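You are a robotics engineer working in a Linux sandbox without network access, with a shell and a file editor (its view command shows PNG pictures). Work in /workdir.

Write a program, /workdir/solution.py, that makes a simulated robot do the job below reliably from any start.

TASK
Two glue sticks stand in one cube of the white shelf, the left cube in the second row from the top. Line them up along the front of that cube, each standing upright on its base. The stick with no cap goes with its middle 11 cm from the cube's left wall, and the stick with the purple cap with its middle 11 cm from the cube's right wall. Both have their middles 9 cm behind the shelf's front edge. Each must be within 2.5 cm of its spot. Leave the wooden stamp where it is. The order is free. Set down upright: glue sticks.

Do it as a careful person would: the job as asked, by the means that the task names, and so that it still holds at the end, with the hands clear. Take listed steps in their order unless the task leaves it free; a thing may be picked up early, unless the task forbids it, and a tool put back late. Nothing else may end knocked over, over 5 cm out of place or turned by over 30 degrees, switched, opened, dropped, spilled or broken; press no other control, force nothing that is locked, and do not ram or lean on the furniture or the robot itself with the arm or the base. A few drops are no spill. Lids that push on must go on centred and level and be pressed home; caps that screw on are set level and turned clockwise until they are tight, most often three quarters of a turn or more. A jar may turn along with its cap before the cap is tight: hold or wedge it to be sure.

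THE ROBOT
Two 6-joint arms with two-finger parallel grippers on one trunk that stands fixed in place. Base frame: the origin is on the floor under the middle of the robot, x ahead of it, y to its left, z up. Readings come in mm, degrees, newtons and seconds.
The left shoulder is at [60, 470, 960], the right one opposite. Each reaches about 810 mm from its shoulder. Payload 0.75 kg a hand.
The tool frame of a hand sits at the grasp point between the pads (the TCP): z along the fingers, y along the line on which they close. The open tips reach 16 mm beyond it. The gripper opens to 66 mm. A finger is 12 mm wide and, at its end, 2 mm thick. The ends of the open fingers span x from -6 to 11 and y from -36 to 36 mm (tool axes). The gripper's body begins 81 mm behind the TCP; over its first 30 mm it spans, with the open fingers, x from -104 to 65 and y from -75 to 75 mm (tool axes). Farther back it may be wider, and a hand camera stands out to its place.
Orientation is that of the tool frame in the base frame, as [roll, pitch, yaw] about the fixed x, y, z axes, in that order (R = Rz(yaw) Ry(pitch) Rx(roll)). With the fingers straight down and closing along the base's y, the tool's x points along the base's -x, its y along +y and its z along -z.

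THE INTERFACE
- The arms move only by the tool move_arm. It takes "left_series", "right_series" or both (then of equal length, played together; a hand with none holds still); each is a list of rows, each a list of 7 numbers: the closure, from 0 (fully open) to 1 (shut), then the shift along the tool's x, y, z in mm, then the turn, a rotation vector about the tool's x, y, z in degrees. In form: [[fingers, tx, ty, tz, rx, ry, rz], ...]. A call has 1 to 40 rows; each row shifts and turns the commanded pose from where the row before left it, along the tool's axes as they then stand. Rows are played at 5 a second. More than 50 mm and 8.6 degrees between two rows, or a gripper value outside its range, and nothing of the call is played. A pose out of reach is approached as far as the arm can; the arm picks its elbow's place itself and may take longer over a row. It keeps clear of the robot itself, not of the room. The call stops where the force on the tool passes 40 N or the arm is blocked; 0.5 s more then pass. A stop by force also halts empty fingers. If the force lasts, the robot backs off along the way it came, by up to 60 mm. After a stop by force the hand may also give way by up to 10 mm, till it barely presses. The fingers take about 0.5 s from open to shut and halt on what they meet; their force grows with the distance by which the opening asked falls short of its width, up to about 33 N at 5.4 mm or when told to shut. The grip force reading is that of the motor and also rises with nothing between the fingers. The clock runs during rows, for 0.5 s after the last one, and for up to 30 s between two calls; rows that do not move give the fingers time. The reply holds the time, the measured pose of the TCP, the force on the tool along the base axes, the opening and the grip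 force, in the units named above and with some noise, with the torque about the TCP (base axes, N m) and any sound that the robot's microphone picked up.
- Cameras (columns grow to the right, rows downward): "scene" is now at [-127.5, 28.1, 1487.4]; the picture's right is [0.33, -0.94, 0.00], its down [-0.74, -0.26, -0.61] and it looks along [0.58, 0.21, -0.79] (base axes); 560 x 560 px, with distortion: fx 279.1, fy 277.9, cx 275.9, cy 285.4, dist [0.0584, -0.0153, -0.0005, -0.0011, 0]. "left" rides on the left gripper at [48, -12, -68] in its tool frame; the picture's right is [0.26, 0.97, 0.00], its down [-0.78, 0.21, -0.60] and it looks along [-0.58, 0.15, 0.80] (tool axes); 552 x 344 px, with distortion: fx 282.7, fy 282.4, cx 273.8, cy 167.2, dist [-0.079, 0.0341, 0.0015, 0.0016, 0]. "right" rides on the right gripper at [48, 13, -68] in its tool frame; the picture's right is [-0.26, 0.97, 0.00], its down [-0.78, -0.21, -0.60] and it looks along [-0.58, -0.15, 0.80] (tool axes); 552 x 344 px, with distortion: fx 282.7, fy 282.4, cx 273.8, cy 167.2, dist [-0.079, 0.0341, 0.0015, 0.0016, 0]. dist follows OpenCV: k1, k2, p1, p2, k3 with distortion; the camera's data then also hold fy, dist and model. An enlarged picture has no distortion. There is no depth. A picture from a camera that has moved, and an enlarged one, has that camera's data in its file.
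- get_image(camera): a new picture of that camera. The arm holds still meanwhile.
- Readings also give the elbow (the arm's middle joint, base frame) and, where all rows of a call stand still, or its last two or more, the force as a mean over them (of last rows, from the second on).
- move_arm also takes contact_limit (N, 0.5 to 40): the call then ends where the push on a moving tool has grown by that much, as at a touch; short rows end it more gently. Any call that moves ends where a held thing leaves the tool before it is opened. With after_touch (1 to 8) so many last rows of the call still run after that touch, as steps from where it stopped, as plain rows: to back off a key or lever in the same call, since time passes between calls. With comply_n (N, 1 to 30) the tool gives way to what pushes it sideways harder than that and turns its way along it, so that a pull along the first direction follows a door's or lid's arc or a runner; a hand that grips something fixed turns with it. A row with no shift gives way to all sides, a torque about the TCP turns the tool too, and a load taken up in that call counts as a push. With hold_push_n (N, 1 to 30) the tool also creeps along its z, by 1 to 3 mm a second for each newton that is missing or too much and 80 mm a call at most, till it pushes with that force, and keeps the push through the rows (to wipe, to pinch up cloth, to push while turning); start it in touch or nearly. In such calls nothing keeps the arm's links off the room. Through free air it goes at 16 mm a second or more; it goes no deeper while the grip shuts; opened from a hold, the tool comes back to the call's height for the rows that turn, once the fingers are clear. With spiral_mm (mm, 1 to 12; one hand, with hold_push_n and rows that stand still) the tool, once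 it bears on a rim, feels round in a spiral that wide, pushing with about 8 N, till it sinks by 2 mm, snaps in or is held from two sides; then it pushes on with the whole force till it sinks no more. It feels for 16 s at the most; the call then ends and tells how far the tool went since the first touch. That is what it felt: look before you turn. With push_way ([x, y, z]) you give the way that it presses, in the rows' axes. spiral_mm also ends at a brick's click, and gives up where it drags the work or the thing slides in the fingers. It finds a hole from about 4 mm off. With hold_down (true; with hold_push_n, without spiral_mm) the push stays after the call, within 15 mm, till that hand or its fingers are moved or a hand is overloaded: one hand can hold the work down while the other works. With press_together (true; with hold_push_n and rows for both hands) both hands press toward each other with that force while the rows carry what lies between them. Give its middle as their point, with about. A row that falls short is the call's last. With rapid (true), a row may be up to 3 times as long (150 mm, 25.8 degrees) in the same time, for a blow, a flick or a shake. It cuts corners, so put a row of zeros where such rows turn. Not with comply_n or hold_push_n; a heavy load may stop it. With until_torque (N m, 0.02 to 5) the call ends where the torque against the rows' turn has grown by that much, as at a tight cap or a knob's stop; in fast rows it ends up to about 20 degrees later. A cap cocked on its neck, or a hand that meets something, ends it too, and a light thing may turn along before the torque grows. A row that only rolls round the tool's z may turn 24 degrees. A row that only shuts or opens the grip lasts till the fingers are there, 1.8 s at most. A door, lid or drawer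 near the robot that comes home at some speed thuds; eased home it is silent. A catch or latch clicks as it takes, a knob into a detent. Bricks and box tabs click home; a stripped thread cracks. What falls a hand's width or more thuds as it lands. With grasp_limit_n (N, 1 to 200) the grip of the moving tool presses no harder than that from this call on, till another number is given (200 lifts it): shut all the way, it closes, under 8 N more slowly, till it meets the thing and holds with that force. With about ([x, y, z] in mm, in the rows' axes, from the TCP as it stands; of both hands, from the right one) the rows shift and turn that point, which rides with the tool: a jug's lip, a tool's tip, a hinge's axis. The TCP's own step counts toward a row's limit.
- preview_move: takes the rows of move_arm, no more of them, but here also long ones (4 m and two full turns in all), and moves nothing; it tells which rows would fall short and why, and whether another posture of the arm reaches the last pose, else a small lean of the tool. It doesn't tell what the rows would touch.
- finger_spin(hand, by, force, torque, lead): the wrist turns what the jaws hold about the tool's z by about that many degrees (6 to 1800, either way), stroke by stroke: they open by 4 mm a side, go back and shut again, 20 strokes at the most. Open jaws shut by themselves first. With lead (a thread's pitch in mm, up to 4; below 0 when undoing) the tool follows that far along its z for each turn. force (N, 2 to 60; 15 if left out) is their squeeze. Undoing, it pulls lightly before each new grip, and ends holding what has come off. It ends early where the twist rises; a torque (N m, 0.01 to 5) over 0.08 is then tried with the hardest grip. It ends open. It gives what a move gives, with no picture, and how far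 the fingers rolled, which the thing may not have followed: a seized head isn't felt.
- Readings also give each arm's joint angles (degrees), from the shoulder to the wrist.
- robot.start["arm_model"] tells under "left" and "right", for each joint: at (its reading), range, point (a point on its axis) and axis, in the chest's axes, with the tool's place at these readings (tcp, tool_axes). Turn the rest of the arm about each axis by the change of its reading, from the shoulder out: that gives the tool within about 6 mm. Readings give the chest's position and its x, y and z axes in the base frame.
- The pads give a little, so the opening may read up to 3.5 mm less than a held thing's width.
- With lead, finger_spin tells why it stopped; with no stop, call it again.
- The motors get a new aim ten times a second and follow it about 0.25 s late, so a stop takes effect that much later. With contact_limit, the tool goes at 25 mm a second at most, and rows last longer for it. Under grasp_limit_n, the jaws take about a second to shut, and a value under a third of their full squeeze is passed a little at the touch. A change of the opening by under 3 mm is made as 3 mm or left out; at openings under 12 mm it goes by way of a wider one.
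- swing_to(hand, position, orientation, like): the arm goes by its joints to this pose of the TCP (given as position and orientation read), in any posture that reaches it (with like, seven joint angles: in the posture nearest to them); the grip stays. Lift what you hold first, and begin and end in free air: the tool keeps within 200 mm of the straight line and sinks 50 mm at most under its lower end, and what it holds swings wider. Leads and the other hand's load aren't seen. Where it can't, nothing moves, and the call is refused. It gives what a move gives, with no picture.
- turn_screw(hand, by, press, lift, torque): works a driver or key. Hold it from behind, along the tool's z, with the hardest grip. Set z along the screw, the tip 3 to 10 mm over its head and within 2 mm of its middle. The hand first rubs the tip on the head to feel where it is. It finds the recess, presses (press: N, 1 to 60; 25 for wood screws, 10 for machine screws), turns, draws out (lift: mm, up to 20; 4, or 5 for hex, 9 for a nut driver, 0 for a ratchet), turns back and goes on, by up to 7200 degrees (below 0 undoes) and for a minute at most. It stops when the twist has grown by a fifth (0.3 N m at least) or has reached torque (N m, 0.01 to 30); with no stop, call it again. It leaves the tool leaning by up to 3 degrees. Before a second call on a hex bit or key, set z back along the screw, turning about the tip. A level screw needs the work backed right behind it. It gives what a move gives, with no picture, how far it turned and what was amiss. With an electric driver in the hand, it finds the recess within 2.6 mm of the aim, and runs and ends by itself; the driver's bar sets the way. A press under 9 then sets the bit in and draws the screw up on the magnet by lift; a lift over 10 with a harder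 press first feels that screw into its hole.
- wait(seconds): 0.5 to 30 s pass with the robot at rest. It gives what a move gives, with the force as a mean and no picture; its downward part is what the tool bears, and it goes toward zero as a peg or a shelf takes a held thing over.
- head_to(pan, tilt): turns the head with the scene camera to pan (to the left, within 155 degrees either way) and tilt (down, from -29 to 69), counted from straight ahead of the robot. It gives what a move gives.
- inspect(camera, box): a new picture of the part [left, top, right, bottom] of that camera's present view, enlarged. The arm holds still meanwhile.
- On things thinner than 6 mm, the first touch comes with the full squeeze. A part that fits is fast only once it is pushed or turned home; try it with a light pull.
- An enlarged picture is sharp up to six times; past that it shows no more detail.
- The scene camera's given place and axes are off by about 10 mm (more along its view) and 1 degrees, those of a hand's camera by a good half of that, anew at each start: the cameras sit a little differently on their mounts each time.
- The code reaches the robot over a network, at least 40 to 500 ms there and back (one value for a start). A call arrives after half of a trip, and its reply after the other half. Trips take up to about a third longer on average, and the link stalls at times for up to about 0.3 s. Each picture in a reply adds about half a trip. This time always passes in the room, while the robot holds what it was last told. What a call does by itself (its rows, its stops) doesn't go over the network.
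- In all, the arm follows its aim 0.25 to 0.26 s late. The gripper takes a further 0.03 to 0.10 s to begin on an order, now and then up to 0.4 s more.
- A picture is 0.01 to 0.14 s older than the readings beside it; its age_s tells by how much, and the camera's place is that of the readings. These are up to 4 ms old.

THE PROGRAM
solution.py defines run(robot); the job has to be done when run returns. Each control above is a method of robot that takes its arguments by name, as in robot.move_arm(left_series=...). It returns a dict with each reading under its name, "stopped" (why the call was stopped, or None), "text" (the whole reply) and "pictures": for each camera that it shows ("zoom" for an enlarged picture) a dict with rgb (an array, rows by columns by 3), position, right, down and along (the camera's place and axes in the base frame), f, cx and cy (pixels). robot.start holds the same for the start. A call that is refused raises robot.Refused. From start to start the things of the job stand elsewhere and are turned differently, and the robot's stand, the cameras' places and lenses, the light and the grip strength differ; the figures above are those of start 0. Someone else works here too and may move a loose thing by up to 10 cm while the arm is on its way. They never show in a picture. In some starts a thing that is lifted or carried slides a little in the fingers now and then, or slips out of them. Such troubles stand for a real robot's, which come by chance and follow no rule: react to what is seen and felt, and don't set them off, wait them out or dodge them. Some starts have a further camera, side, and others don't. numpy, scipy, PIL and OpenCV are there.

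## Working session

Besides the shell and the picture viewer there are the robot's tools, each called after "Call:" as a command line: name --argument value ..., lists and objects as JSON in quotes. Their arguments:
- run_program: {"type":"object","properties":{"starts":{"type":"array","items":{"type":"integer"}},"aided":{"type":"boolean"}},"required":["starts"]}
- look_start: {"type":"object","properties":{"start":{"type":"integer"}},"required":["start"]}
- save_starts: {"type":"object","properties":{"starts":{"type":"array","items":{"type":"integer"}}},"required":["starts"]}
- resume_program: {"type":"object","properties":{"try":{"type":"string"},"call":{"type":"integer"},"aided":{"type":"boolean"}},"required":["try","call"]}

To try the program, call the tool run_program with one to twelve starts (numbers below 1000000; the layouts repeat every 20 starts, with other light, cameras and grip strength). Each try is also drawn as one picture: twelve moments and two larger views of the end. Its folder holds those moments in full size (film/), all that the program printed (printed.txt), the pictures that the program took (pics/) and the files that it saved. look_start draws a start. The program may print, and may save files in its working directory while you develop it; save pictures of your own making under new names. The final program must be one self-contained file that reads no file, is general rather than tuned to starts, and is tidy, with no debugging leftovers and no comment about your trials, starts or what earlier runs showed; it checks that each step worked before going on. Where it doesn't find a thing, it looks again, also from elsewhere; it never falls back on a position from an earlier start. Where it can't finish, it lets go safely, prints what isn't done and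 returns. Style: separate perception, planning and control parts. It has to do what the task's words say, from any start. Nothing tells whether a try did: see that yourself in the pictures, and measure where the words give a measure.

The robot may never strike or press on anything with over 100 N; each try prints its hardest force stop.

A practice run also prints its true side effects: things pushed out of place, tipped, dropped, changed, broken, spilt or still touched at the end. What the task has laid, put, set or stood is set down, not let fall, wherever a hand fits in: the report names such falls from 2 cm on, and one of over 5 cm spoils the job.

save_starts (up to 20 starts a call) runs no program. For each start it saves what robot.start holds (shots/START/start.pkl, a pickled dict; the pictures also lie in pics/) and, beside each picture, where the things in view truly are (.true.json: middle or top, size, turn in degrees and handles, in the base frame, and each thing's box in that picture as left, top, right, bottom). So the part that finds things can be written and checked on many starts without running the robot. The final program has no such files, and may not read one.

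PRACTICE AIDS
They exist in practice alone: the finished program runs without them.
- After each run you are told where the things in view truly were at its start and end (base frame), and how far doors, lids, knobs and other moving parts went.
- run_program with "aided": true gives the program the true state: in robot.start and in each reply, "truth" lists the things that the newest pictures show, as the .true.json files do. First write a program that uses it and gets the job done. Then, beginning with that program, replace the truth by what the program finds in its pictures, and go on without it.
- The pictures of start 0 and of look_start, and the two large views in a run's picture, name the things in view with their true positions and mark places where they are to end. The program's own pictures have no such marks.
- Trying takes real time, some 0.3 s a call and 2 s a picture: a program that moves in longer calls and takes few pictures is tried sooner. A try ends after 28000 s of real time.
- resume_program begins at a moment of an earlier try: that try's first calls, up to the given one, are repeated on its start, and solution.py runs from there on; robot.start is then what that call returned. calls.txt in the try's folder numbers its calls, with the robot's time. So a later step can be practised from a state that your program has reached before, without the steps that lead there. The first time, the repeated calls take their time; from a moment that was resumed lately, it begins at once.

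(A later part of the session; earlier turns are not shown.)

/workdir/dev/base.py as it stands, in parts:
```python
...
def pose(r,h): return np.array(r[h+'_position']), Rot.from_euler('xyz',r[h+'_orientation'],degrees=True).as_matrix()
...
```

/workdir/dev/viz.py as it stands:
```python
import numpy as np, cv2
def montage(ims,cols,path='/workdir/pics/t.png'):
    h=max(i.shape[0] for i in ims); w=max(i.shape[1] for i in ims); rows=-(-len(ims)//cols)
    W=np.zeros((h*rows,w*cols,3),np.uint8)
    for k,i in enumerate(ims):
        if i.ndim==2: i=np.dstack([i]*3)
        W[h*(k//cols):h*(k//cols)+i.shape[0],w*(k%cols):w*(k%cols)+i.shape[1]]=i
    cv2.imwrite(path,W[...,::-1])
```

Call:
run_program --starts '[22,24,25,26,30,32,35,36,39]' --aided true

```text
start 22: the program ran to its end; ended at 21 s after 18 calls; force stops 0; side effects: none; picture: runs/005_start22/film.png
truly, at the start (base frame, mm): glue stick middle [462.0, -57.0, 784.0], turned -165.0 degrees; second left craft shelf cube top [489.0, -73.0, 743.0], turned -90.0 degrees; glue stick middle [450.0, -173.0, 784.0], turned -90.0 degrees; tall glass middle [417.0, -8.0, 1170.0], turned -84.0 degrees; glue cap middle [450.0, -173.0, 813.0], turned -90.0 degrees; food box middle [389.0, -428.0, 1126.0], turned -90.0 degrees; art brush middle [425.0, -28.0, 1222.0], turned -67.0 degrees; lid middle [389.0, -428.0, 1155.0], turned -90.0 degrees; glue middle [462.0, -57.0, 811.0], slid to 8.0 (shut 0.0, open 20.0); art brush middle [430.0, 7.0, 1220.0], turned 11.0 degrees; art brush middle [439.0, -3.0, 1222.0], turned 13.0 degrees; glue stick knob middle [450.0, -173.0, 747.0], turned to -0.0 degrees (shut 0.0, open 1800.0); glue stick knob middle [462.0, -57.0, 747.0], turned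 to 720.0 degrees (shut 0.0, open 1800.0); construction paper middle [404.0, -420.0, 743.0], its own corners [[322.0, -310.0, 743.0], [334.0, -538.0, 743.0], [486.0, -531.0, 743.0], [474.0, -302.0, 743.0]], 100% lying open; construction paper middle [411.0, -425.0, 743.0], its own corners [[343.0, -305.0, 743.0], [327.0, -534.0, 743.0], [479.0, -545.0, 743.0], [495.0, -316.0, 743.0]], 100% lying open; ball of yarn middle [545.0, -427.0, 1135.0], turned -89.0 degrees
truly, at the end (base frame, mm): glue stick middle [462.0, -57.0, 784.0], turned -165.0 degrees; second left craft shelf cube top [489.0, -73.0, 743.0], turned -90.0 degrees; glue stick middle [450.0, -173.0, 784.0], turned -90.0 degrees; glue middle [462.0, -57.0, 811.0], slid to 8.0 (shut 0.0, open 20.0); glue cap middle [450.0, -173.0, 813.0], turned -90.0 degrees; glue stick knob middle [462.0, -57.0, 747.0], turned to 720.0 degrees (shut 0.0, open 1800.0); glue stick knob middle [450.0, -173.0, 747.0], turned to -0.0 degrees (shut 0.0, open 1800.0); tall glass middle [417.0, -8.0, 1170.0], turned -84.0 degrees; star stamp middle [550.0, -73.0, 756.0], turned -90.0 degrees; art brush middle [425.0, -28.0, 1222.0], turned -67.0 degrees; art brush middle [430.0, 7.0, 1220.0], turned 11.0 degrees; art brush middle [439.0, -3.0, 1222.0], turned 13.0 degrees; construction paper middle [404.0, -420.0, 743.0], its own corners [[322.0, -310.0, 743.0], [334.0, -538.0, 743.0], [486.0, -531.0, 743.0], [474.0, -302.0, 743.0]], 100% lying open; construction paper middle [411.0, -425.0, 743.0], its own corners [[343.0, -305.0, 743.0], [327.0, -534.0, 743.0], [479.0, -545.0, 743.0], [495.0, -316.0, 743.0]], 100% lying open; construction paper middle [418.0, -430.0, 744.0], its own corners [[340.0, -317.0, 744.0], [344.0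, -546.0, 744.0], [496.0, -543.0, 744.0], [492.0, -314.0, 744.0]], 100% lying open; construction paper middle [425.0, -435.0, 744.0], its own corners [[364.0, -312.0, 744.0], [335.0, -540.0, 744.0], [486.0, -558.0, 744.0], [514.0, -330.0, 744.0]], 100% lying open
truly, parts that move: glue slides from 0 (shut) to 20 (open) mm: 8 at the start, 8 to 8 on the way, 8 at the end; glue stick knob turns from 0 (shut) to 1800 (open) degrees: -0 at the start, -0 to -0 on the way, -0 at the end; glue stick knob turns from 0 (shut) to 1800 (open) degrees: 720 at the start, 720 to 720 on the way, 720 at the end
297.0 -73.0 {'capped': [450.0, -173.0, 747.0], 'open': [462.0, -57.0, 747.0], 'stamp': [550.0, -73.0, 756.0]}

start 24: the program ran to its end; ended at 23 s after 18 calls; force stops 0; side effects: none; picture: runs/005_start24/film.png
truly, at the start (base frame, mm): glue stick middle [487.0, 123.0, 784.0], turned 142.0 degrees; second left craft shelf cube top [489.0, -23.0, 743.0], turned -90.0 degrees; glue stick middle [489.0, -164.0, 784.0], turned -90.0 degrees; tall glass middle [417.0, 42.0, 1170.0], turned -84.0 degrees; art brush middle [425.0, 22.0, 1222.0], turned -67.0 degrees; art brush middle [435.0, 30.0, 1222.0], turned -35.0 degrees; art brush middle [439.0, 47.0, 1222.0], turned 13.0 degrees; art brush middle [430.0, 57.0, 1220.0], turned 11.0 degrees; food box middle [389.0, -378.0, 1126.0], turned -90.0 degrees; lid middle [389.0, -378.0, 1155.0], turned -90.0 degrees; glue middle [487.0, 123.0, 811.0], slid to 8.0 (shut 0.0, open 20.0); glue cap middle [489.0, -164.0, 813.0], turned -90.0 degrees; glue stick knob middle [487.0, 123.0, 747.0], turned to 720.0 degrees (shut 0.0, open 1800.0); ball of yarn middle [546.0, -377.0, 1135.0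], turned -89.0 degrees; glue stick knob middle [489.0, -164.0, 747.0], turned to -0.0 degrees (shut 0.0, open 1800.0)
truly, at the end (base frame, mm): glue stick middle [487.0, 123.0, 784.0], turned 142.0 degrees; second left craft shelf cube top [489.0, -23.0, 743.0], turned -90.0 degrees; glue stick middle [489.0, -164.0, 784.0], turned -90.0 degrees; glue cap middle [489.0, -164.0, 813.0], turned -90.0 degrees; glue middle [487.0, 123.0, 811.0], slid to 8.0 (shut 0.0, open 20.0); glue stick knob middle [489.0, -164.0, 747.0], turned to -0.0 degrees (shut 0.0, open 1800.0); glue stick knob middle [487.0, 123.0, 747.0], turned to 720.0 degrees (shut 0.0, open 1800.0); tall glass middle [417.0, 42.0, 1170.0], turned -84.0 degrees; star stamp middle [589.0, -64.0, 756.0], turned -90.0 degrees; art brush middle [425.0, 22.0, 1222.0], turned -67.0 degrees; art brush middle [435.0, 30.0, 1222.0], turned -35.0 degrees; art brush middle [430.0, 57.0, 1220.0], turned 11.0 degrees; art brush middle [439.0, 47.0, 1222.0], turned 13.0 degrees; construction paper middle [404.0, -370.0, 743.0], its own corners [[322.0, -260.0, 743.0], [334.0, -488.0, 743.0], [486.0, -481.0, 743.0], [474.0, -252.0, 743.0]], 100% lying open; construction paper middle [411.0, -375.0, 743.0], its own corners [[343.0, -255.0, 743.0], [327.0, -484.0, 743.0], [479.0, -495.0, 743.0], [495.0, -266.0, 743.0]], 100% lying open; construction paper middle [418.0, -380.0, 744.0], its own corners [[340.0, -267.0, 744.0], [344.0, -496.0, 744.0], [496.0, -493.0, 744.0], [492.0, -264.0, 744.0]], 100% lying open
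truly, parts that move: glue slides from 0 (shut) to 20 (open) mm: 8 at the start, 8 to 8 on the way, 8 at the end; glue stick knob turns from 0 (shut) to 1800 (open) degrees: 720 at the start, 720 to 720 on the way, 720 at the end; glue stick knob turns from 0 (shut) to 1800 (open) degrees: -0 at the start, -0 to -0 on the way, -0 at the end; glue stick knob turns from 0 (shut) to 1800 (open) degrees: 720 at the start, 720 to 720 on the way, 720 at the end
297.0 -23.0 {'open': [487.0, 123.0, 747.0], 'capped': [489.0, -164.0, 747.0], 'stamp': [589.0, -64.0, 756.0]}

start 25: the program ran to its end; ended at 25 s after 20 calls; force stops 0; side effects: none; picture: runs/005_start25/film.png
truly, at the start (base frame, mm): glue stick middle [677.0, -172.0, 784.0], turned -167.0 degrees; second left craft shelf cube top [639.0, -172.0, 743.0], turned -90.0 degrees; glue stick middle [639.0, -298.0, 784.0], turned -90.0 degrees; glue cap middle [639.0, -298.0, 813.0], turned -90.0 degrees; construction paper middle [554.0, -520.0, 743.0], its own corners [[472.0, -410.0, 743.0], [484.0, -638.0, 743.0], [636.0, -631.0, 743.0], [624.0, -402.0, 743.0]], 100% lying open; construction paper middle [561.0, -525.0, 743.0], its own corners [[493.0, -405.0, 743.0], [477.0, -634.0, 743.0], [629.0, -644.0, 743.0], [645.0, -416.0, 743.0]], 100% lying open; glue stick knob middle [639.0, -298.0, 747.0], turned to -0.0 degrees (shut 0.0, open 1800.0); tall glass middle [567.0, -108.0, 1170.0], turned -84.0 degrees; construction paper middle [568.0, -530.0, 744.0], its own corners [[490.0, -417.0, 744.0], [494.0, -646.0, 744.0], [646.0, -643.0, 744.0], [642.0, -414.0, 744.0]], 100% lying open; construction paper middle [575.0, -535.0, 744.0], its own corners [[514.0, -412.0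, 744.0], [485.0, -640.0, 744.0], [636.0, -658.0, 744.0], [664.0, -430.0, 744.0]], 100% lying open; glue middle [677.0, -172.0, 811.0], slid to 8.0 (shut 0.0, open 20.0); glue stick knob middle [677.0, -172.0, 747.0], turned to 720.0 degrees (shut 0.0, open 1800.0)
truly, at the end (base frame, mm): glue stick middle [677.0, -172.0, 784.0], turned -167.0 degrees; second left craft shelf cube top [639.0, -172.0, 743.0], turned -90.0 degrees; glue stick middle [639.0, -298.0, 784.0], turned -90.0 degrees; glue cap middle [639.0, -298.0, 813.0], turned -90.0 degrees; glue middle [677.0, -172.0, 811.0], slid to 8.0 (shut 0.0, open 20.0); glue stick knob middle [639.0, -298.0, 747.0], turned to -0.0 degrees (shut 0.0, open 1800.0); glue stick knob middle [677.0, -172.0, 747.0], turned to 720.0 degrees (shut 0.0, open 1800.0); tall glass middle [567.0, -108.0, 1170.0], turned -84.0 degrees; star stamp middle [739.0, -198.0, 756.0], turned -90.0 degrees; construction paper middle [554.0, -520.0, 743.0], its own corners [[472.0, -410.0, 743.0], [484.0, -638.0, 743.0], [636.0, -631.0, 743.0], [624.0, -402.0, 743.0]], 100% lying open; construction paper middle [561.0, -525.0, 743.0], its own corners [[493.0, -405.0, 743.0], [477.0, -634.0, 743.0], [629.0, -644.0, 743.0], [645.0, -416.0, 743.0]], 100% lying open; construction paper middle [568.0, -530.0, 744.0], its own corners [[490.0, -417.0, 744.0], [494.0, -646.0, 744.0], [646.0, -643.0, 744.0], [642.0, -414.0, 744.0]], 100% lying open; construction paper middle [575.0, -535.0, 744.0], its own corners [[514.0, -412.0, 744.0], [485.0, -640.0, 744.0], [636.0, -658.0, 744.0], [664.0, -430.0, 744.0]], 100% lying open
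truly, parts that move: glue stick knob turns from 0 (shut) to 1800 (open) degrees: -0 at the start, -0 to -0 on the way, -0 at the end; glue slides from 0 (shut) to 20 (open) mm: 8 at the start, 8 to 8 on the way, 8 at the end; glue stick knob turns from 0 (shut) to 1800 (open) degrees: 720 at the start, 720 to 720 on the way, 720 at the end
447.0 -172.0 {'capped': [639.0, -298.0, 747.0], 'open': [677.0, -172.0, 747.0], 'stamp': [739.0, -198.0, 756.0]}

start 26: the program ran to its end; ended at 30 s after 20 calls; force stops 0; side effects: none; picture: runs/005_start26/film.png
truly, at the start (base frame, mm): glue stick middle [368.0, 104.0, 784.0], turned 177.0 degrees; second left craft shelf cube top [539.0, -22.0, 743.0], turned -90.0 degrees; glue stick middle [357.0, -123.0, 784.0], turned -90.0 degrees; glue middle [368.0, 104.0, 811.0], slid to 8.0 (shut 0.0, open 20.0); glue cap middle [357.0, -123.0, 813.0], turned -90.0 degrees; glue stick knob middle [368.0, 104.0, 747.0], turned to 720.0 degrees (shut 0.0, open 1800.0); glue stick knob middle [357.0, -123.0, 747.0], turned to -0.0 degrees (shut 0.0, open 1800.0); star stamp middle [457.0, -23.0, 756.0], turned -90.0 degrees; tall glass middle [467.0, 42.0, 1170.0], turned -84.0 degrees; construction paper middle [454.0, -370.0, 743.0], its own corners [[372.0, -260.0, 743.0], [384.0, -488.0, 743.0], [536.0, -481.0, 743.0], [524.0, -252.0, 743.0]], 100% lying open; construction paper middle [461.0, -375.0, 743.0], its own corners [[393.0, -255.0, 743.0], [377.0, -484.0, 743.0], [529.0, -494.0, 743.0], [545.0, -266.0, 743.0]], 100% lying open; food box middle [439.0, -377.0, 1126.0], turned -90.0 degrees; construction paper middle [468.0, -380.0, 744.0], its own corners [[390.0, -267.0, 744.0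], [394.0, -496.0, 744.0], [546.0, -493.0, 744.0], [542.0, -264.0, 744.0]], 100% lying open; construction paper middle [475.0, -385.0, 744.0], its own corners [[414.0, -262.0, 744.0], [385.0, -490.0, 744.0], [536.0, -508.0, 744.0], [564.0, -280.0, 744.0]], 100% lying open; art brush middle [480.0, 57.0, 1220.0], turned 11.0 degrees; lid middle [439.0, -377.0, 1155.0], turned -90.0 degrees
truly, at the end (base frame, mm): glue stick middle [368.0, 104.0, 784.0], turned 177.0 degrees; second left craft shelf cube top [539.0, -22.0, 743.0], turned -90.0 degrees; glue stick middle [357.0, -123.0, 784.0], turned -90.0 degrees; glue cap middle [357.0, -123.0, 813.0], turned -90.0 degrees; glue middle [368.0, 104.0, 811.0], slid to 8.0 (shut 0.0, open 20.0); glue stick knob middle [357.0, -123.0, 747.0], turned to -0.0 degrees (shut 0.0, open 1800.0); glue stick knob middle [368.0, 104.0, 747.0], turned to 720.0 degrees (shut 0.0, open 1800.0); star stamp middle [457.0, -23.0, 756.0], turned -90.0 degrees; tall glass middle [467.0, 42.0, 1170.0], turned -84.0 degrees; art brush middle [475.0, 23.0, 1222.0], turned -67.0 degrees; art brush middle [485.0, 30.0, 1222.0], turned -35.0 degrees; art brush middle [480.0, 57.0, 1220.0], turned 11.0 degrees; art brush middle [489.0, 47.0, 1222.0], turned 13.0 degrees; construction paper middle [454.0, -370.0, 743.0], its own corners [[372.0, -260.0, 743.0], [384.0, -488.0, 743.0], [536.0, -481.0, 743.0], [524.0, -252.0, 743.0]], 100% lying open; construction paper middle [461.0, -375.0, 743.0], its own corners [[393.0, -255.0, 743.0], [377.0, -484.0, 743.0], [529.0, -494.0, 743.0], [545.0, -266.0, 743.0]], 100% lying open; construction paper middle [468.0, -380.0, 744.0], its own corners [[390.0, -267.0, 744.0], [394.0, -496.0, 744.0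], [546.0, -493.0, 744.0], [542.0, -264.0, 744.0]], 100% lying open
truly, parts that move: glue slides from 0 (shut) to 20 (open) mm: 8 at the start, 8 to 8 on the way, 8 at the end; glue stick knob turns from 0 (shut) to 1800 (open) degrees: 720 at the start, 720 to 720 on the way, 720 at the end; glue stick knob turns from 0 (shut) to 1800 (open) degrees: -0 at the start, -0 to -0 on the way, -0 at the end
347.0 -22.0 {'capped': [357.0, -123.0, 747.0], 'open': [368.0, 104.0, 747.0], 'stamp': [457.0, -23.0, 756.0]}

start 30: the program ran to its end; ended at 24 s after 20 calls; force stops 0; side effects: none; picture: runs/005_start30/film.png
truly, at the start (base frame, mm): glue stick middle [591.0, 1.0, 784.0], turned -63.0 degrees; second left craft shelf cube top [539.0, -122.0, 743.0], turned -90.0 degrees; glue stick middle [489.0, -223.0, 784.0], turned -90.0 degrees; glue cap middle [489.0, -223.0, 813.0], turned -90.0 degrees; tall glass middle [467.0, -58.0, 1170.0], turned -84.0 degrees; glue stick knob middle [489.0, -223.0, 747.0], turned to -0.0 degrees (shut 0.0, open 1800.0); star stamp middle [589.0, -123.0, 756.0], turned -90.0 degrees; art brush middle [475.0, -77.0, 1222.0], turned -67.0 degrees; art brush middle [485.0, -70.0, 1222.0], turned -35.0 degrees; art brush middle [480.0, -43.0, 1220.0], turned 11.0 degrees; art brush middle [489.0, -53.0, 1222.0], turned 13.0 degrees; food box middle [439.0, -478.0, 1126.0], turned -90.0 degrees; lid middle [439.0, -478.0, 1155.0], turned -90.0 degrees; construction paper middle [454.0, -470.0, 743.0], its own corners [[372.0, -360.0, 743.0], [384.0, -588.0, 743.0], [536.0, -581.0, 743.0], [524.0, -352.0, 743.0]], 100% lying open; construction paper middle [461.0, -475.0, 743.0], its own corners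 [[393.0, -355.0, 743.0], [377.0, -584.0, 743.0], [529.0, -594.0, 743.0], [545.0, -366.0, 743.0]], 100% lying open; construction paper middle [468.0, -480.0, 744.0], its own corners [[390.0, -367.0, 744.0], [394.0, -596.0, 744.0], [546.0, -593.0, 744.0], [542.0, -364.0, 744.0]], 100% lying open
truly, at the end (base frame, mm): glue stick middle [591.0, 1.0, 784.0], turned -63.0 degrees; second left craft shelf cube top [539.0, -122.0, 743.0], turned -90.0 degrees; glue stick middle [489.0, -223.0, 784.0], turned -90.0 degrees; glue cap middle [489.0, -223.0, 813.0], turned -90.0 degrees; glue stick knob middle [489.0, -223.0, 747.0], turned to -0.0 degrees (shut 0.0, open 1800.0); tall glass middle [467.0, -58.0, 1170.0], turned -84.0 degrees; star stamp middle [589.0, -123.0, 756.0], turned -90.0 degrees; glue middle [591.0, 1.0, 811.0], slid to 8.0 (shut 0.0, open 20.0); glue stick knob middle [591.0, 1.0, 747.0], turned to 720.0 degrees (shut 0.0, open 1800.0); art brush middle [475.0, -77.0, 1222.0], turned -67.0 degrees; art brush middle [485.0, -70.0, 1222.0], turned -35.0 degrees; art brush middle [480.0, -43.0, 1220.0], turned 11.0 degrees; art brush middle [489.0, -53.0, 1222.0], turned 13.0 degrees; construction paper middle [454.0, -470.0, 743.0], its own corners [[372.0, -360.0, 743.0], [384.0, -588.0, 743.0], [536.0, -581.0, 743.0], [524.0, -352.0, 743.0]], 100% lying open; construction paper middle [461.0, -475.0, 743.0], its own corners [[393.0, -355.0, 743.0], [377.0, -584.0, 743.0], [529.0, -594.0, 743.0], [545.0, -366.0, 743.0]], 100% lying open; construction paper middle [468.0, -480.0, 744.0], its own corners [[390.0, -367.0, 744.0], [394.0, -596.0, 744.0], [546.0, -593.0, 744.0], [542.0, -364.0, 744.0]], 100% lying open
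truly, parts that move: glue stick knob turns from 0 (shut) to 1800 (open) degrees: -0 at the start, -0 to -0 on the way, -0 at the end; glue stick knob turns from 0 (shut) to 1800 (open) degrees: -0 at the start, -0 to -0 on the way, -0 at the end; glue slides from 0 (shut) to 20 (open) mm: 8 at the start, 8 to 8 on the way, 8 at the end; glue stick knob turns from 0 (shut) to 1800 (open) degrees: 720 at the start, 720 to 720 on the way, 720 at the end
347.0 -122.0 {'capped': [489.0, -223.0, 747.0], 'stamp': [589.0, -123.0, 756.0], 'open': [591.0, 1.0, 747.0]}

start 32: the program ran to its end; ended at 24 s after 18 calls; force stops 0; side effects: none; picture: runs/005_start32/film.png
truly, at the start (base frame, mm): glue stick middle [460.0, -109.0, 784.0], turned 145.0 degrees; second left craft shelf cube top [539.0, -72.0, 743.0], turned -90.0 degrees; glue stick middle [498.0, -173.0, 784.0], turned -90.0 degrees; glue middle [460.0, -109.0, 811.0], slid to 8.0 (shut 0.0, open 20.0); glue cap middle [498.0, -173.0, 813.0], turned -90.0 degrees; glue stick knob middle [460.0, -109.0, 747.0], turned to 720.0 degrees (shut 0.0, open 1800.0); glue stick knob middle [498.0, -173.0, 747.0], turned to -0.0 degrees (shut 0.0, open 1800.0); tall glass middle [467.0, -8.0, 1170.0], turned -84.0 degrees; food box middle [439.0, -427.0, 1126.0], turned -90.0 degrees; lid middle [439.0, -427.0, 1155.0], turned -90.0 degrees; construction paper middle [454.0, -420.0, 743.0], its own corners [[372.0, -310.0, 743.0], [384.0, -538.0, 743.0], [536.0, -531.0, 743.0], [524.0, -302.0, 743.0]], 100% lying open; construction paper middle [461.0, -425.0, 743.0], its own corners [[393.0, -305.0, 743.0], [377.0, -534.0, 743.0], [529.0, -544.0, 743.0], [545.0, -316.0, 743.0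]], 100% lying open; art brush middle [475.0, -27.0, 1222.0], turned -67.0 degrees; construction paper middle [468.0, -430.0, 744.0], its own corners [[390.0, -317.0, 744.0], [394.0, -546.0, 744.0], [546.0, -543.0, 744.0], [542.0, -314.0, 744.0]], 100% lying open; construction paper middle [475.0, -435.0, 744.0], its own corners [[414.0, -312.0, 744.0], [385.0, -540.0, 744.0], [536.0, -558.0, 744.0], [564.0, -330.0, 744.0]], 100% lying open; art brush middle [480.0, 7.0, 1220.0], turned 11.0 degrees
truly, at the end (base frame, mm): glue stick middle [460.0, -109.0, 784.0], turned 145.0 degrees; second left craft shelf cube top [539.0, -72.0, 743.0], turned -90.0 degrees; glue stick middle [498.0, -173.0, 784.0], turned -90.0 degrees; glue middle [460.0, -109.0, 811.0], slid to 8.0 (shut 0.0, open 20.0); glue stick knob middle [460.0, -109.0, 747.0], turned to 720.0 degrees (shut 0.0, open 1800.0); glue cap middle [498.0, -173.0, 813.0], turned -90.0 degrees; glue stick knob middle [498.0, -173.0, 747.0], turned to -0.0 degrees (shut 0.0, open 1800.0); tall glass middle [467.0, -8.0, 1170.0], turned -84.0 degrees; star stamp middle [598.0, -73.0, 756.0], turned -90.0 degrees; art brush middle [475.0, -27.0, 1222.0], turned -67.0 degrees; art brush middle [480.0, 7.0, 1220.0], turned 11.0 degrees; art brush middle [489.0, -3.0, 1222.0], turned 13.0 degrees; construction paper middle [454.0, -420.0, 743.0], its own corners [[372.0, -310.0, 743.0], [384.0, -538.0, 743.0], [536.0, -531.0, 743.0], [524.0, -302.0, 743.0]], 100% lying open; construction paper middle [461.0, -425.0, 743.0], its own corners [[393.0, -305.0, 743.0], [377.0, -534.0, 743.0], [529.0, -544.0, 743.0], [545.0, -316.0, 743.0]], 100% lying open; construction paper middle [468.0, -430.0, 744.0], its own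 corners [[390.0, -317.0, 744.0], [394.0, -546.0, 744.0], [546.0, -543.0, 744.0], [542.0, -314.0, 744.0]], 100% lying open; construction paper middle [475.0, -435.0, 744.0], its own corners [[414.0, -312.0, 744.0], [385.0, -540.0, 744.0], [536.0, -558.0, 744.0], [564.0, -330.0, 744.0]], 100% lying open
truly, parts that move: glue slides from 0 (shut) to 20 (open) mm: 8 at the start, 8 to 8 on the way, 8 at the end; glue stick knob turns from 0 (shut) to 1800 (open) degrees: 720 at the start, 720 to 720 on the way, 720 at the end; glue stick knob turns from 0 (shut) to 1800 (open) degrees: -0 at the start, -0 to -0 on the way, -0 at the end; glue stick knob turns from 0 (shut) to 1800 (open) degrees: 720 at the start, 720 to 720 on the way, 720 at the end
347.0 -72.0 {'open': [460.0, -109.0, 747.0], 'capped': [498.0, -173.0, 747.0], 'stamp': [598.0, -73.0, 756.0]}

start 35: the program ran to its end; ended at 19 s after 18 calls; force stops 0; side effects: none; picture: runs/005_start35/film.png
truly, at the start (base frame, mm): glue stick middle [346.0, 85.0, 784.0], turned 96.0 degrees; second left craft shelf cube top [489.0, -73.0, 743.0], turned -90.0 degrees; glue stick middle [489.0, -135.0, 784.0], turned -90.0 degrees; tall glass middle [417.0, -8.0, 1170.0], turned -84.0 degrees; art brush middle [425.0, -28.0, 1222.0], turned -67.0 degrees; art brush middle [435.0, -20.0, 1222.0], turned -35.0 degrees; art brush middle [430.0, 7.0, 1220.0], turned 11.0 degrees; art brush middle [439.0, -3.0, 1222.0], turned 13.0 degrees; glue cap middle [489.0, -135.0, 813.0], turned -90.0 degrees; glue middle [346.0, 85.0, 811.0], slid to 8.0 (shut 0.0, open 20.0); food box middle [389.0, -428.0, 1126.0], turned -90.0 degrees; lid middle [389.0, -428.0, 1155.0], turned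 -90.0 degrees; glue stick knob middle [489.0, -135.0, 747.0], turned to -0.0 degrees (shut 0.0, open 1800.0); glue stick knob middle [346.0, 85.0, 747.0], turned to 720.0 degrees (shut 0.0, open 1800.0); construction paper middle [404.0, -420.0, 743.0], its own corners [[322.0, -310.0, 743.0], [334.0, -538.0, 743.0], [486.0, -531.0, 743.0], [474.0, -302.0, 743.0]], 100% lying open; construction paper middle [411.0, -425.0, 743.0], its own corners [[343.0, -305.0, 743.0], [327.0, -534.0, 743.0], [479.0, -545.0, 743.0], [495.0, -316.0, 743.0]], 100% lying open
truly, at the end (base frame, mm): glue stick middle [346.0, 85.0, 784.0], turned 96.0 degrees; second left craft shelf cube top [489.0, -73.0, 743.0], turned -90.0 degrees; glue stick middle [489.0, -135.0, 784.0], turned -90.0 degrees; glue middle [346.0, 85.0, 811.0], slid to 8.0 (shut 0.0, open 20.0); glue stick knob middle [346.0, 85.0, 747.0], turned to 720.0 degrees (shut 0.0, open 1800.0); glue cap middle [489.0, -135.0, 813.0], turned -90.0 degrees; glue stick knob middle [489.0, -135.0, 747.0], turned to -0.0 degrees (shut 0.0, open 1800.0); tall glass middle [417.0, -8.0, 1170.0], turned -84.0 degrees; star stamp middle [589.0, -35.0, 756.0], turned -90.0 degrees; art brush middle [425.0, -28.0, 1222.0], turned -67.0 degrees; art brush middle [435.0, -20.0, 1222.0], turned -35.0 degrees; art brush middle [430.0, 7.0, 1220.0], turned 11.0 degrees; art brush middle [439.0, -3.0, 1222.0], turned 13.0 degrees; construction paper middle [404.0, -420.0, 743.0], its own corners [[322.0, -310.0, 743.0], [334.0, -538.0, 743.0], [486.0, -531.0, 743.0], [474.0, -302.0, 743.0]], 100% lying open; construction paper middle [411.0, -425.0, 743.0], its own corners [[343.0, -305.0, 743.0], [327.0, -534.0, 743.0], [479.0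, -545.0, 743.0], [495.0, -316.0, 743.0]], 100% lying open; construction paper middle [418.0, -430.0, 744.0], its own corners [[340.0, -317.0, 744.0], [344.0, -546.0, 744.0], [496.0, -543.0, 744.0], [492.0, -314.0, 744.0]], 100% lying open
truly, parts that move: glue slides from 0 (shut) to 20 (open) mm: 8 at the start, 8 to 8 on the way, 8 at the end; glue stick knob turns from 0 (shut) to 1800 (open) degrees: -0 at the start, -0 to -0 on the way, -0 at the end; glue stick knob turns from 0 (shut) to 1800 (open) degrees: 720 at the start, 720 to 720 on the way, 720 at the end; glue stick knob turns from 0 (shut) to 1800 (open) degrees: 720 at the start, 720 to 720 on the way, 720 at the end
297.0 -73.0 {'open': [346.0, 85.0, 747.0], 'capped': [489.0, -135.0, 747.0], 'stamp': [589.0, -35.0, 756.0]}

start 36: the program ran to its end; ended at 20 s after 18 calls; force stops 0; side effects: none; picture: runs/005_start36/film.png
truly, at the start (base frame, mm): glue stick middle [492.0, 80.0, 784.0], turned 128.0 degrees; second left craft shelf cube top [589.0, -73.0, 743.0], turned -90.0 degrees; glue stick middle [404.0, -173.0, 784.0], turned -90.0 degrees; glue cap middle [404.0, -173.0, 813.0], turned -90.0 degrees; glue stick knob middle [404.0, -173.0, 747.0], turned to -0.0 degrees (shut 0.0, open 1800.0); tall glass middle [517.0, -8.0, 1170.0], turned -84.0 degrees; star stamp middle [504.0, -73.0, 756.0], turned -90.0 degrees; glue middle [492.0, 80.0, 811.0], slid to 8.0 (shut 0.0, open 20.0); food box middle [489.0, -428.0, 1126.0], turned -90.0 degrees; glue stick knob middle [492.0, 80.0, 747.0], turned to 720.0 degrees (shut 0.0, open 1800.0); lid middle [489.0, -428.0, 1155.0], turned -90.0 degrees; construction paper middle [504.0, -420.0,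 743.0], its own corners [[422.0, -310.0, 743.0], [434.0, -538.0, 743.0], [586.0, -531.0, 743.0], [574.0, -302.0, 743.0]], 100% lying open
truly, at the end (base frame, mm): glue stick middle [492.0, 80.0, 784.0], turned 128.0 degrees; second left craft shelf cube top [589.0, -73.0, 743.0], turned -90.0 degrees; glue stick middle [404.0, -173.0, 784.0], turned -90.0 degrees; glue cap middle [404.0, -173.0, 813.0], turned -90.0 degrees; glue stick knob middle [404.0, -173.0, 747.0], turned to -0.0 degrees (shut 0.0, open 1800.0); star stamp middle [504.0, -73.0, 756.0], turned -90.0 degrees; glue middle [492.0, 80.0, 811.0], slid to 8.0 (shut 0.0, open 20.0); glue stick knob middle [492.0, 80.0, 747.0], turned to 720.0 degrees (shut 0.0, open 1800.0); tall glass middle [517.0, -8.0, 1170.0], turned -84.0 degrees; construction paper middle [504.0, -420.0, 743.0], its own corners [[422.0, -310.0, 743.0], [434.0, -538.0, 743.0], [586.0, -531.0, 743.0], [574.0, -302.0, 743.0]], 100% lying open; construction paper middle [511.0, -425.0, 743.0], its own corners [[443.0, -305.0, 743.0], [427.0, -534.0, 743.0], [579.0, -545.0, 743.0], [595.0, -316.0, 743.0]], 100% lying open; construction paper middle [518.0, -430.0, 744.0], its own corners [[440.0, -317.0, 744.0], [444.0, -546.0, 744.0], [596.0, -543.0, 744.0], [592.0, -314.0, 744.0]], 100% lying open; construction paper middle [525.0, -435.0, 744.0], its own corners [[464.0, -312.0, 744.0], [435.0, -540.0, 744.0], [586.0, -558.0, 744.0], [614.0, -330.0, 744.0]], 100% lying open; food box middle [489.0, -428.0, 1126.0], turned -90.0 degrees
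truly, parts that move: glue stick knob turns from 0 (shut) to 1800 (open) degrees: -0 at the start, -0 to -0 on the way, -0 at the end; glue slides from 0 (shut) to 20 (open) mm: 8 at the start, 8 to 8 on the way, 8 at the end; glue stick knob turns from 0 (shut) to 1800 (open) degrees: 720 at the start, 720 to 720 on the way, 720 at the end; glue stick knob turns from 0 (shut) to 1800 (open) degrees: -0 at the start, -0 to -0 on the way, -0 at the end
397.0 -73.0 {'capped': [404.0, -173.0, 747.0], 'stamp': [504.0, -73.0, 756.0], 'open': [492.0, 80.0, 747.0]}

start 39: the program ran to its end; ended at 23 s after 18 calls; force stops 0; side effects: none; picture: runs/005_start39/film.png
truly, at the start (base frame, mm): glue stick middle [503.0, -9.0, 784.0], turned 43.0 degrees; second left craft shelf cube top [489.0, -23.0, 743.0], turned -90.0 degrees; glue stick middle [447.0, -123.0, 784.0], turned -90.0 degrees; tall glass middle [417.0, 42.0, 1170.0], turned -84.0 degrees; glue cap middle [447.0, -123.0, 813.0], turned -90.0 degrees; glue stick knob middle [447.0, -123.0, 747.0], turned to -0.0 degrees (shut 0.0, open 1800.0); glue middle [503.0, -9.0, 811.0], slid to 8.0 (shut 0.0, open 20.0); glue stick knob middle [503.0, -9.0, 747.0], turned to 720.0 degrees (shut 0.0, open 1800.0); construction paper middle [404.0, -370.0, 743.0], its own corners [[322.0, -260.0, 743.0], [334.0, -488.0, 743.0], [486.0, -481.0, 743.0], [474.0, -252.0, 743.0]], 100% lying open; star stamp middle [547.0, -23.0, 756.0], turned -90.0 degrees; construction paper middle [411.0, -375.0, 743.0], its own corners [[343.0, -255.0, 743.0], [327.0, -484.0, 743.0], [479.0, -495.0, 743.0], [495.0, -266.0, 743.0]], 100% lying open; construction paper middle [418.0, -380.0, 744.0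], its own corners [[340.0, -267.0, 744.0], [344.0, -496.0, 744.0], [496.0, -493.0, 744.0], [492.0, -264.0, 744.0]], 100% lying open; construction paper middle [425.0, -385.0, 744.0], its own corners [[364.0, -262.0, 744.0], [335.0, -490.0, 744.0], [486.0, -508.0, 744.0], [514.0, -280.0, 744.0]], 100% lying open
truly, at the end (base frame, mm): glue stick middle [503.0, -9.0, 784.0], turned 43.0 degrees; second left craft shelf cube top [489.0, -23.0, 743.0], turned -90.0 degrees; glue stick middle [447.0, -123.0, 784.0], turned -90.0 degrees; glue cap middle [447.0, -123.0, 813.0], turned -90.0 degrees; glue stick knob middle [447.0, -123.0, 747.0], turned to -0.0 degrees (shut 0.0, open 1800.0); glue middle [503.0, -9.0, 811.0], slid to 8.0 (shut 0.0, open 20.0); glue stick knob middle [503.0, -9.0, 747.0], turned to 720.0 degrees (shut 0.0, open 1800.0); tall glass middle [417.0, 42.0, 1170.0], turned -84.0 degrees; star stamp middle [547.0, -23.0, 756.0], turned -90.0 degrees; construction paper middle [404.0, -370.0, 743.0], its own corners [[322.0, -260.0, 743.0], [334.0, -488.0, 743.0], [486.0, -481.0, 743.0], [474.0, -252.0, 743.0]], 100% lying open; construction paper middle [411.0, -375.0, 743.0], its own corners [[343.0, -255.0, 743.0], [327.0, -484.0, 743.0], [479.0, -495.0, 743.0], [495.0, -266.0, 743.0]], 100% lying open; construction paper middle [418.0, -380.0, 744.0], its own corners [[340.0, -267.0, 744.0], [344.0, -496.0, 744.0], [496.0, -493.0, 744.0], [492.0, -264.0, 744.0]], 100% lying open; construction paper middle [425.0, -385.0, 744.0], its own corners [[364.0, -262.0, 744.0], [335.0, -490.0, 744.0], [486.0, -508.0, 744.0], [514.0, -280.0, 744.0]], 100% lying open
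truly, parts that move: glue stick knob turns from 0 (shut) to 1800 (open) degrees: -0 at the start, -0 to -0 on the way, -0 at the end; glue slides from 0 (shut) to 20 (open) mm: 8 at the start, 8 to 8 on the way, 8 at the end; glue stick knob turns from 0 (shut) to 1800 (open) degrees: 720 at the start, 720 to 720 on the way, 720 at the end; glue stick knob turns from 0 (shut) to 1800 (open) degrees: -0 at the start, -0 to -0 on the way, -0 at the end
297.0 -23.0 {'capped': [447.0, -123.0, 747.0], 'open': [503.0, -9.0, 747.0], 'stamp': [547.0, -23.0, 756.0]}
```

```bash
cd /workdir; mkdir -p src; cat > dev/layouts.py <<'E'
# X front, Y centre, open, capped, stamp
L={0:(347,127.5,(556,104),(583,27),(683,127)),1:(347,-122.5,(586,-18),(505,-223),(605,-123)),2:(297,-72.5,(462,-57),(450,-173),(550,-73)),
3:(347,-72.5,(548,55),(539,-204),(639,-104)),4:(297,-22.5,(487,123),(489,-164),(589,-64)),5:(447,-172.5,(677,-172),(639,-298),(739,-198)),
6:(347,-22.5,(368,104),(357,-123),(457,-23)),7:(347,-72.5,(465,62),(504,-173),(604,-73)),8:(347,27.5,(421,172),(539,-29),(639,71)),
9:(347,-72.5,(372,39),(505,-173),(605,-73)),10:(347,-122.5,(591,1),(489,-223),(589,-123)),11:(347,127.5,(621,120),(576,27),(676,127)),
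12:(347,-72.5,(460,-109),(498,-173),(598,-73)),13:(347,27.5,(424,159),(539,-25),(639,75)),14:(347,-122.5,(472,2),(367,-223),(467,-123)),
15:(297,-72.5,(346,85),(489,-135),(589,-35)),16:(397,-72.5,(492,80),(404,-173),(504,-73)),17:(347,-72.5,(519,-100),(502,-173),(602,-73)),
18:(347,-72.5,(533,-34),(602,-173),(702,-73)),19:(297,-22.5,(503,-9),(447,-123),(547,-23))}
E
cat > src/00_head.py <<'E'
"""Line up two glue sticks along the front of a shelf cube."""
from dataclasses import dataclass
from functools import cached_property
from itertools import product

import cv2
import numpy as np
from scipy.optimize import least_squares
from scipy.spatial.transform import Rotation

UP = np.array([0.0, 0.0, 1.0])

CUBE_WIDTH, CUBE_HEIGHT, CUBE_DEPTH = 337.0, 336.5, 390.0
BOARD, POST = 16.0, 38.0
FLOOR = POST + 2 * (CUBE_HEIGHT + BOARD)
SETBACK = 2.0


def unit(v):
    return v / np.linalg.norm(v, axis=-1, keepdims=True)


def turn(rotvec):
    """Rotation matrix of a rotation vector in degrees."""
    return Rotation.from_rotvec(rotvec, degrees=True).as_matrix()


def turn_of(matrix):
    """Rotation vector, in degrees, of a rotation matrix."""
    return Rotation.from_matrix(matrix).as_rotvec(degrees=True)


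def grid(*axes):
    return np.stack(np.meshgrid(*axes, indexing="ij"), -1).reshape(-1, len(axes)).astype(float)


@dataclass
class Pose:
    """A rigid frame: its origin and its axes (as columns)."""
    p: np.ndarray
    R: np.ndarray

    def __matmul__(self, other):
        return Pose(self.place(other.p), self.R @ other.R)

    def place(self, points):
        return np.asarray(points) @ self.R.T + self.p

    def inverse(self):
        return Pose(-self.R.T @ self.p, self.R.T)


def tool_reading(reply, hand):
    return Pose(np.array(reply[hand + "_position"]),
                Rotation.from_euler("xyz", reply[hand + "_orientation"], degrees=True).as_matrix())


class View:
    """An undistorted picture with its pinhole camera."""

    def __init__(self, picture):
        self.f, self.centre = picture["f"], np.array([picture["cx"], picture["cy"]])
        axes = np.column_stack([picture["right"], picture["down"], picture["along"]])
        self.pose = Pose(np.array(picture["position"], float), turn(turn_of(axes)))
        self.rgb = np.ascontiguousarray(picture["rgb"])
        self.size = np.array(self.rgb.shape[1::-1])
        if picture.get("dist") is not None:
            pinhole = np.array([[self.f, 0, self.centre[0]], [0, self.f, self.centre[1]], [0, 0, 1]])
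            lens = pinhole.copy()
            lens[1, 1] = picture.get("fy", self.f)
            maps = cv2.initUndistortRectifyMap(lens, np.array(picture["dist"], float), None, pinhole,
                                               tuple(self.size.tolist()), cv2.CV_32FC1)
            self.rgb = cv2.remap(self.rgb, *maps, cv2.INTER_CUBIC, borderMode=cv2.BORDER_REPLICATE)
        self.hidden = np.zeros(self.rgb.shape[:2], bool)

    def pixels(self, local):
        """Where points, given in the camera's own axes, show."""
        return self.centre + self.f * local[..., :2] / np.maximum(local[..., 2:], 1.0)

    def project(self, points):
        return self.pixels(self.pose.inverse().place(points))

    def rays(self, pixels):
        """Unit rays through pixels, in the camera's own axes."""
        flat = (np.asarray(pixels, float) - self.centre) / self.f
        return unit(np.concatenate([flat, np.ones_like(flat[..., :1])], -1))

    def sample(self, image, pixels, outside=0.0):
        """The values of an image at pixels."""
        at = np.rint(pixels).astype(int)
        within = np.clip(at, 0, self.size - 1)
        return np.where((at == within).all(-1), image[within[..., 1], within[..., 0]], outside)
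E
cat > /tmp/s.py <<'E'
import sys,pickle,glob; sys.path.insert(0,'dev')
from viz import *
exec(open('src/00_head.py').read())
def segs(v):
    rgb=cv2.bilateralFilter(v.rgb.astype(np.float32),5,12,2)
    g=np.log(rgb.mean(2)+15); 
    g=g-cv2.GaussianBlur(g,(0,0),25)*0.0
    lo=np.percentile(g,35)-0.2; im=np.clip((g-lo)*255/(g.max()-lo),0,255).astype(np.uint8)
    s=cv2.createLineSegmentDetector(cv2.LSD_REFINE_STD,scale=0.8,sigma_scale=0.8,quant=0.6).detect(im)[0].reshape(-1,2,2)
    return s[np.linalg.norm(s[:,0]-s[:,1],axis=1)>18],im
ims=[]
for f,k in zip(sorted(glob.glob('runs/00[45]*/out.pkl')),[0,2,3,4,5,6,7,0,0,4,5,6]):
    d=pickle.load(open(f,'rb')); v=View(d['out'][k][3]); s,im=segs(v); im=v.rgb.copy()
    for a,b in s: cv2.line(im,tuple(np.rint(a).astype(int)),tuple(np.rint(b).astype(int)),(255,0,0),1)
    ims.append(im[::-1,::-1])
montage(ims,3)
E
python3 /tmp/s.py
```

```text
(no output)
```

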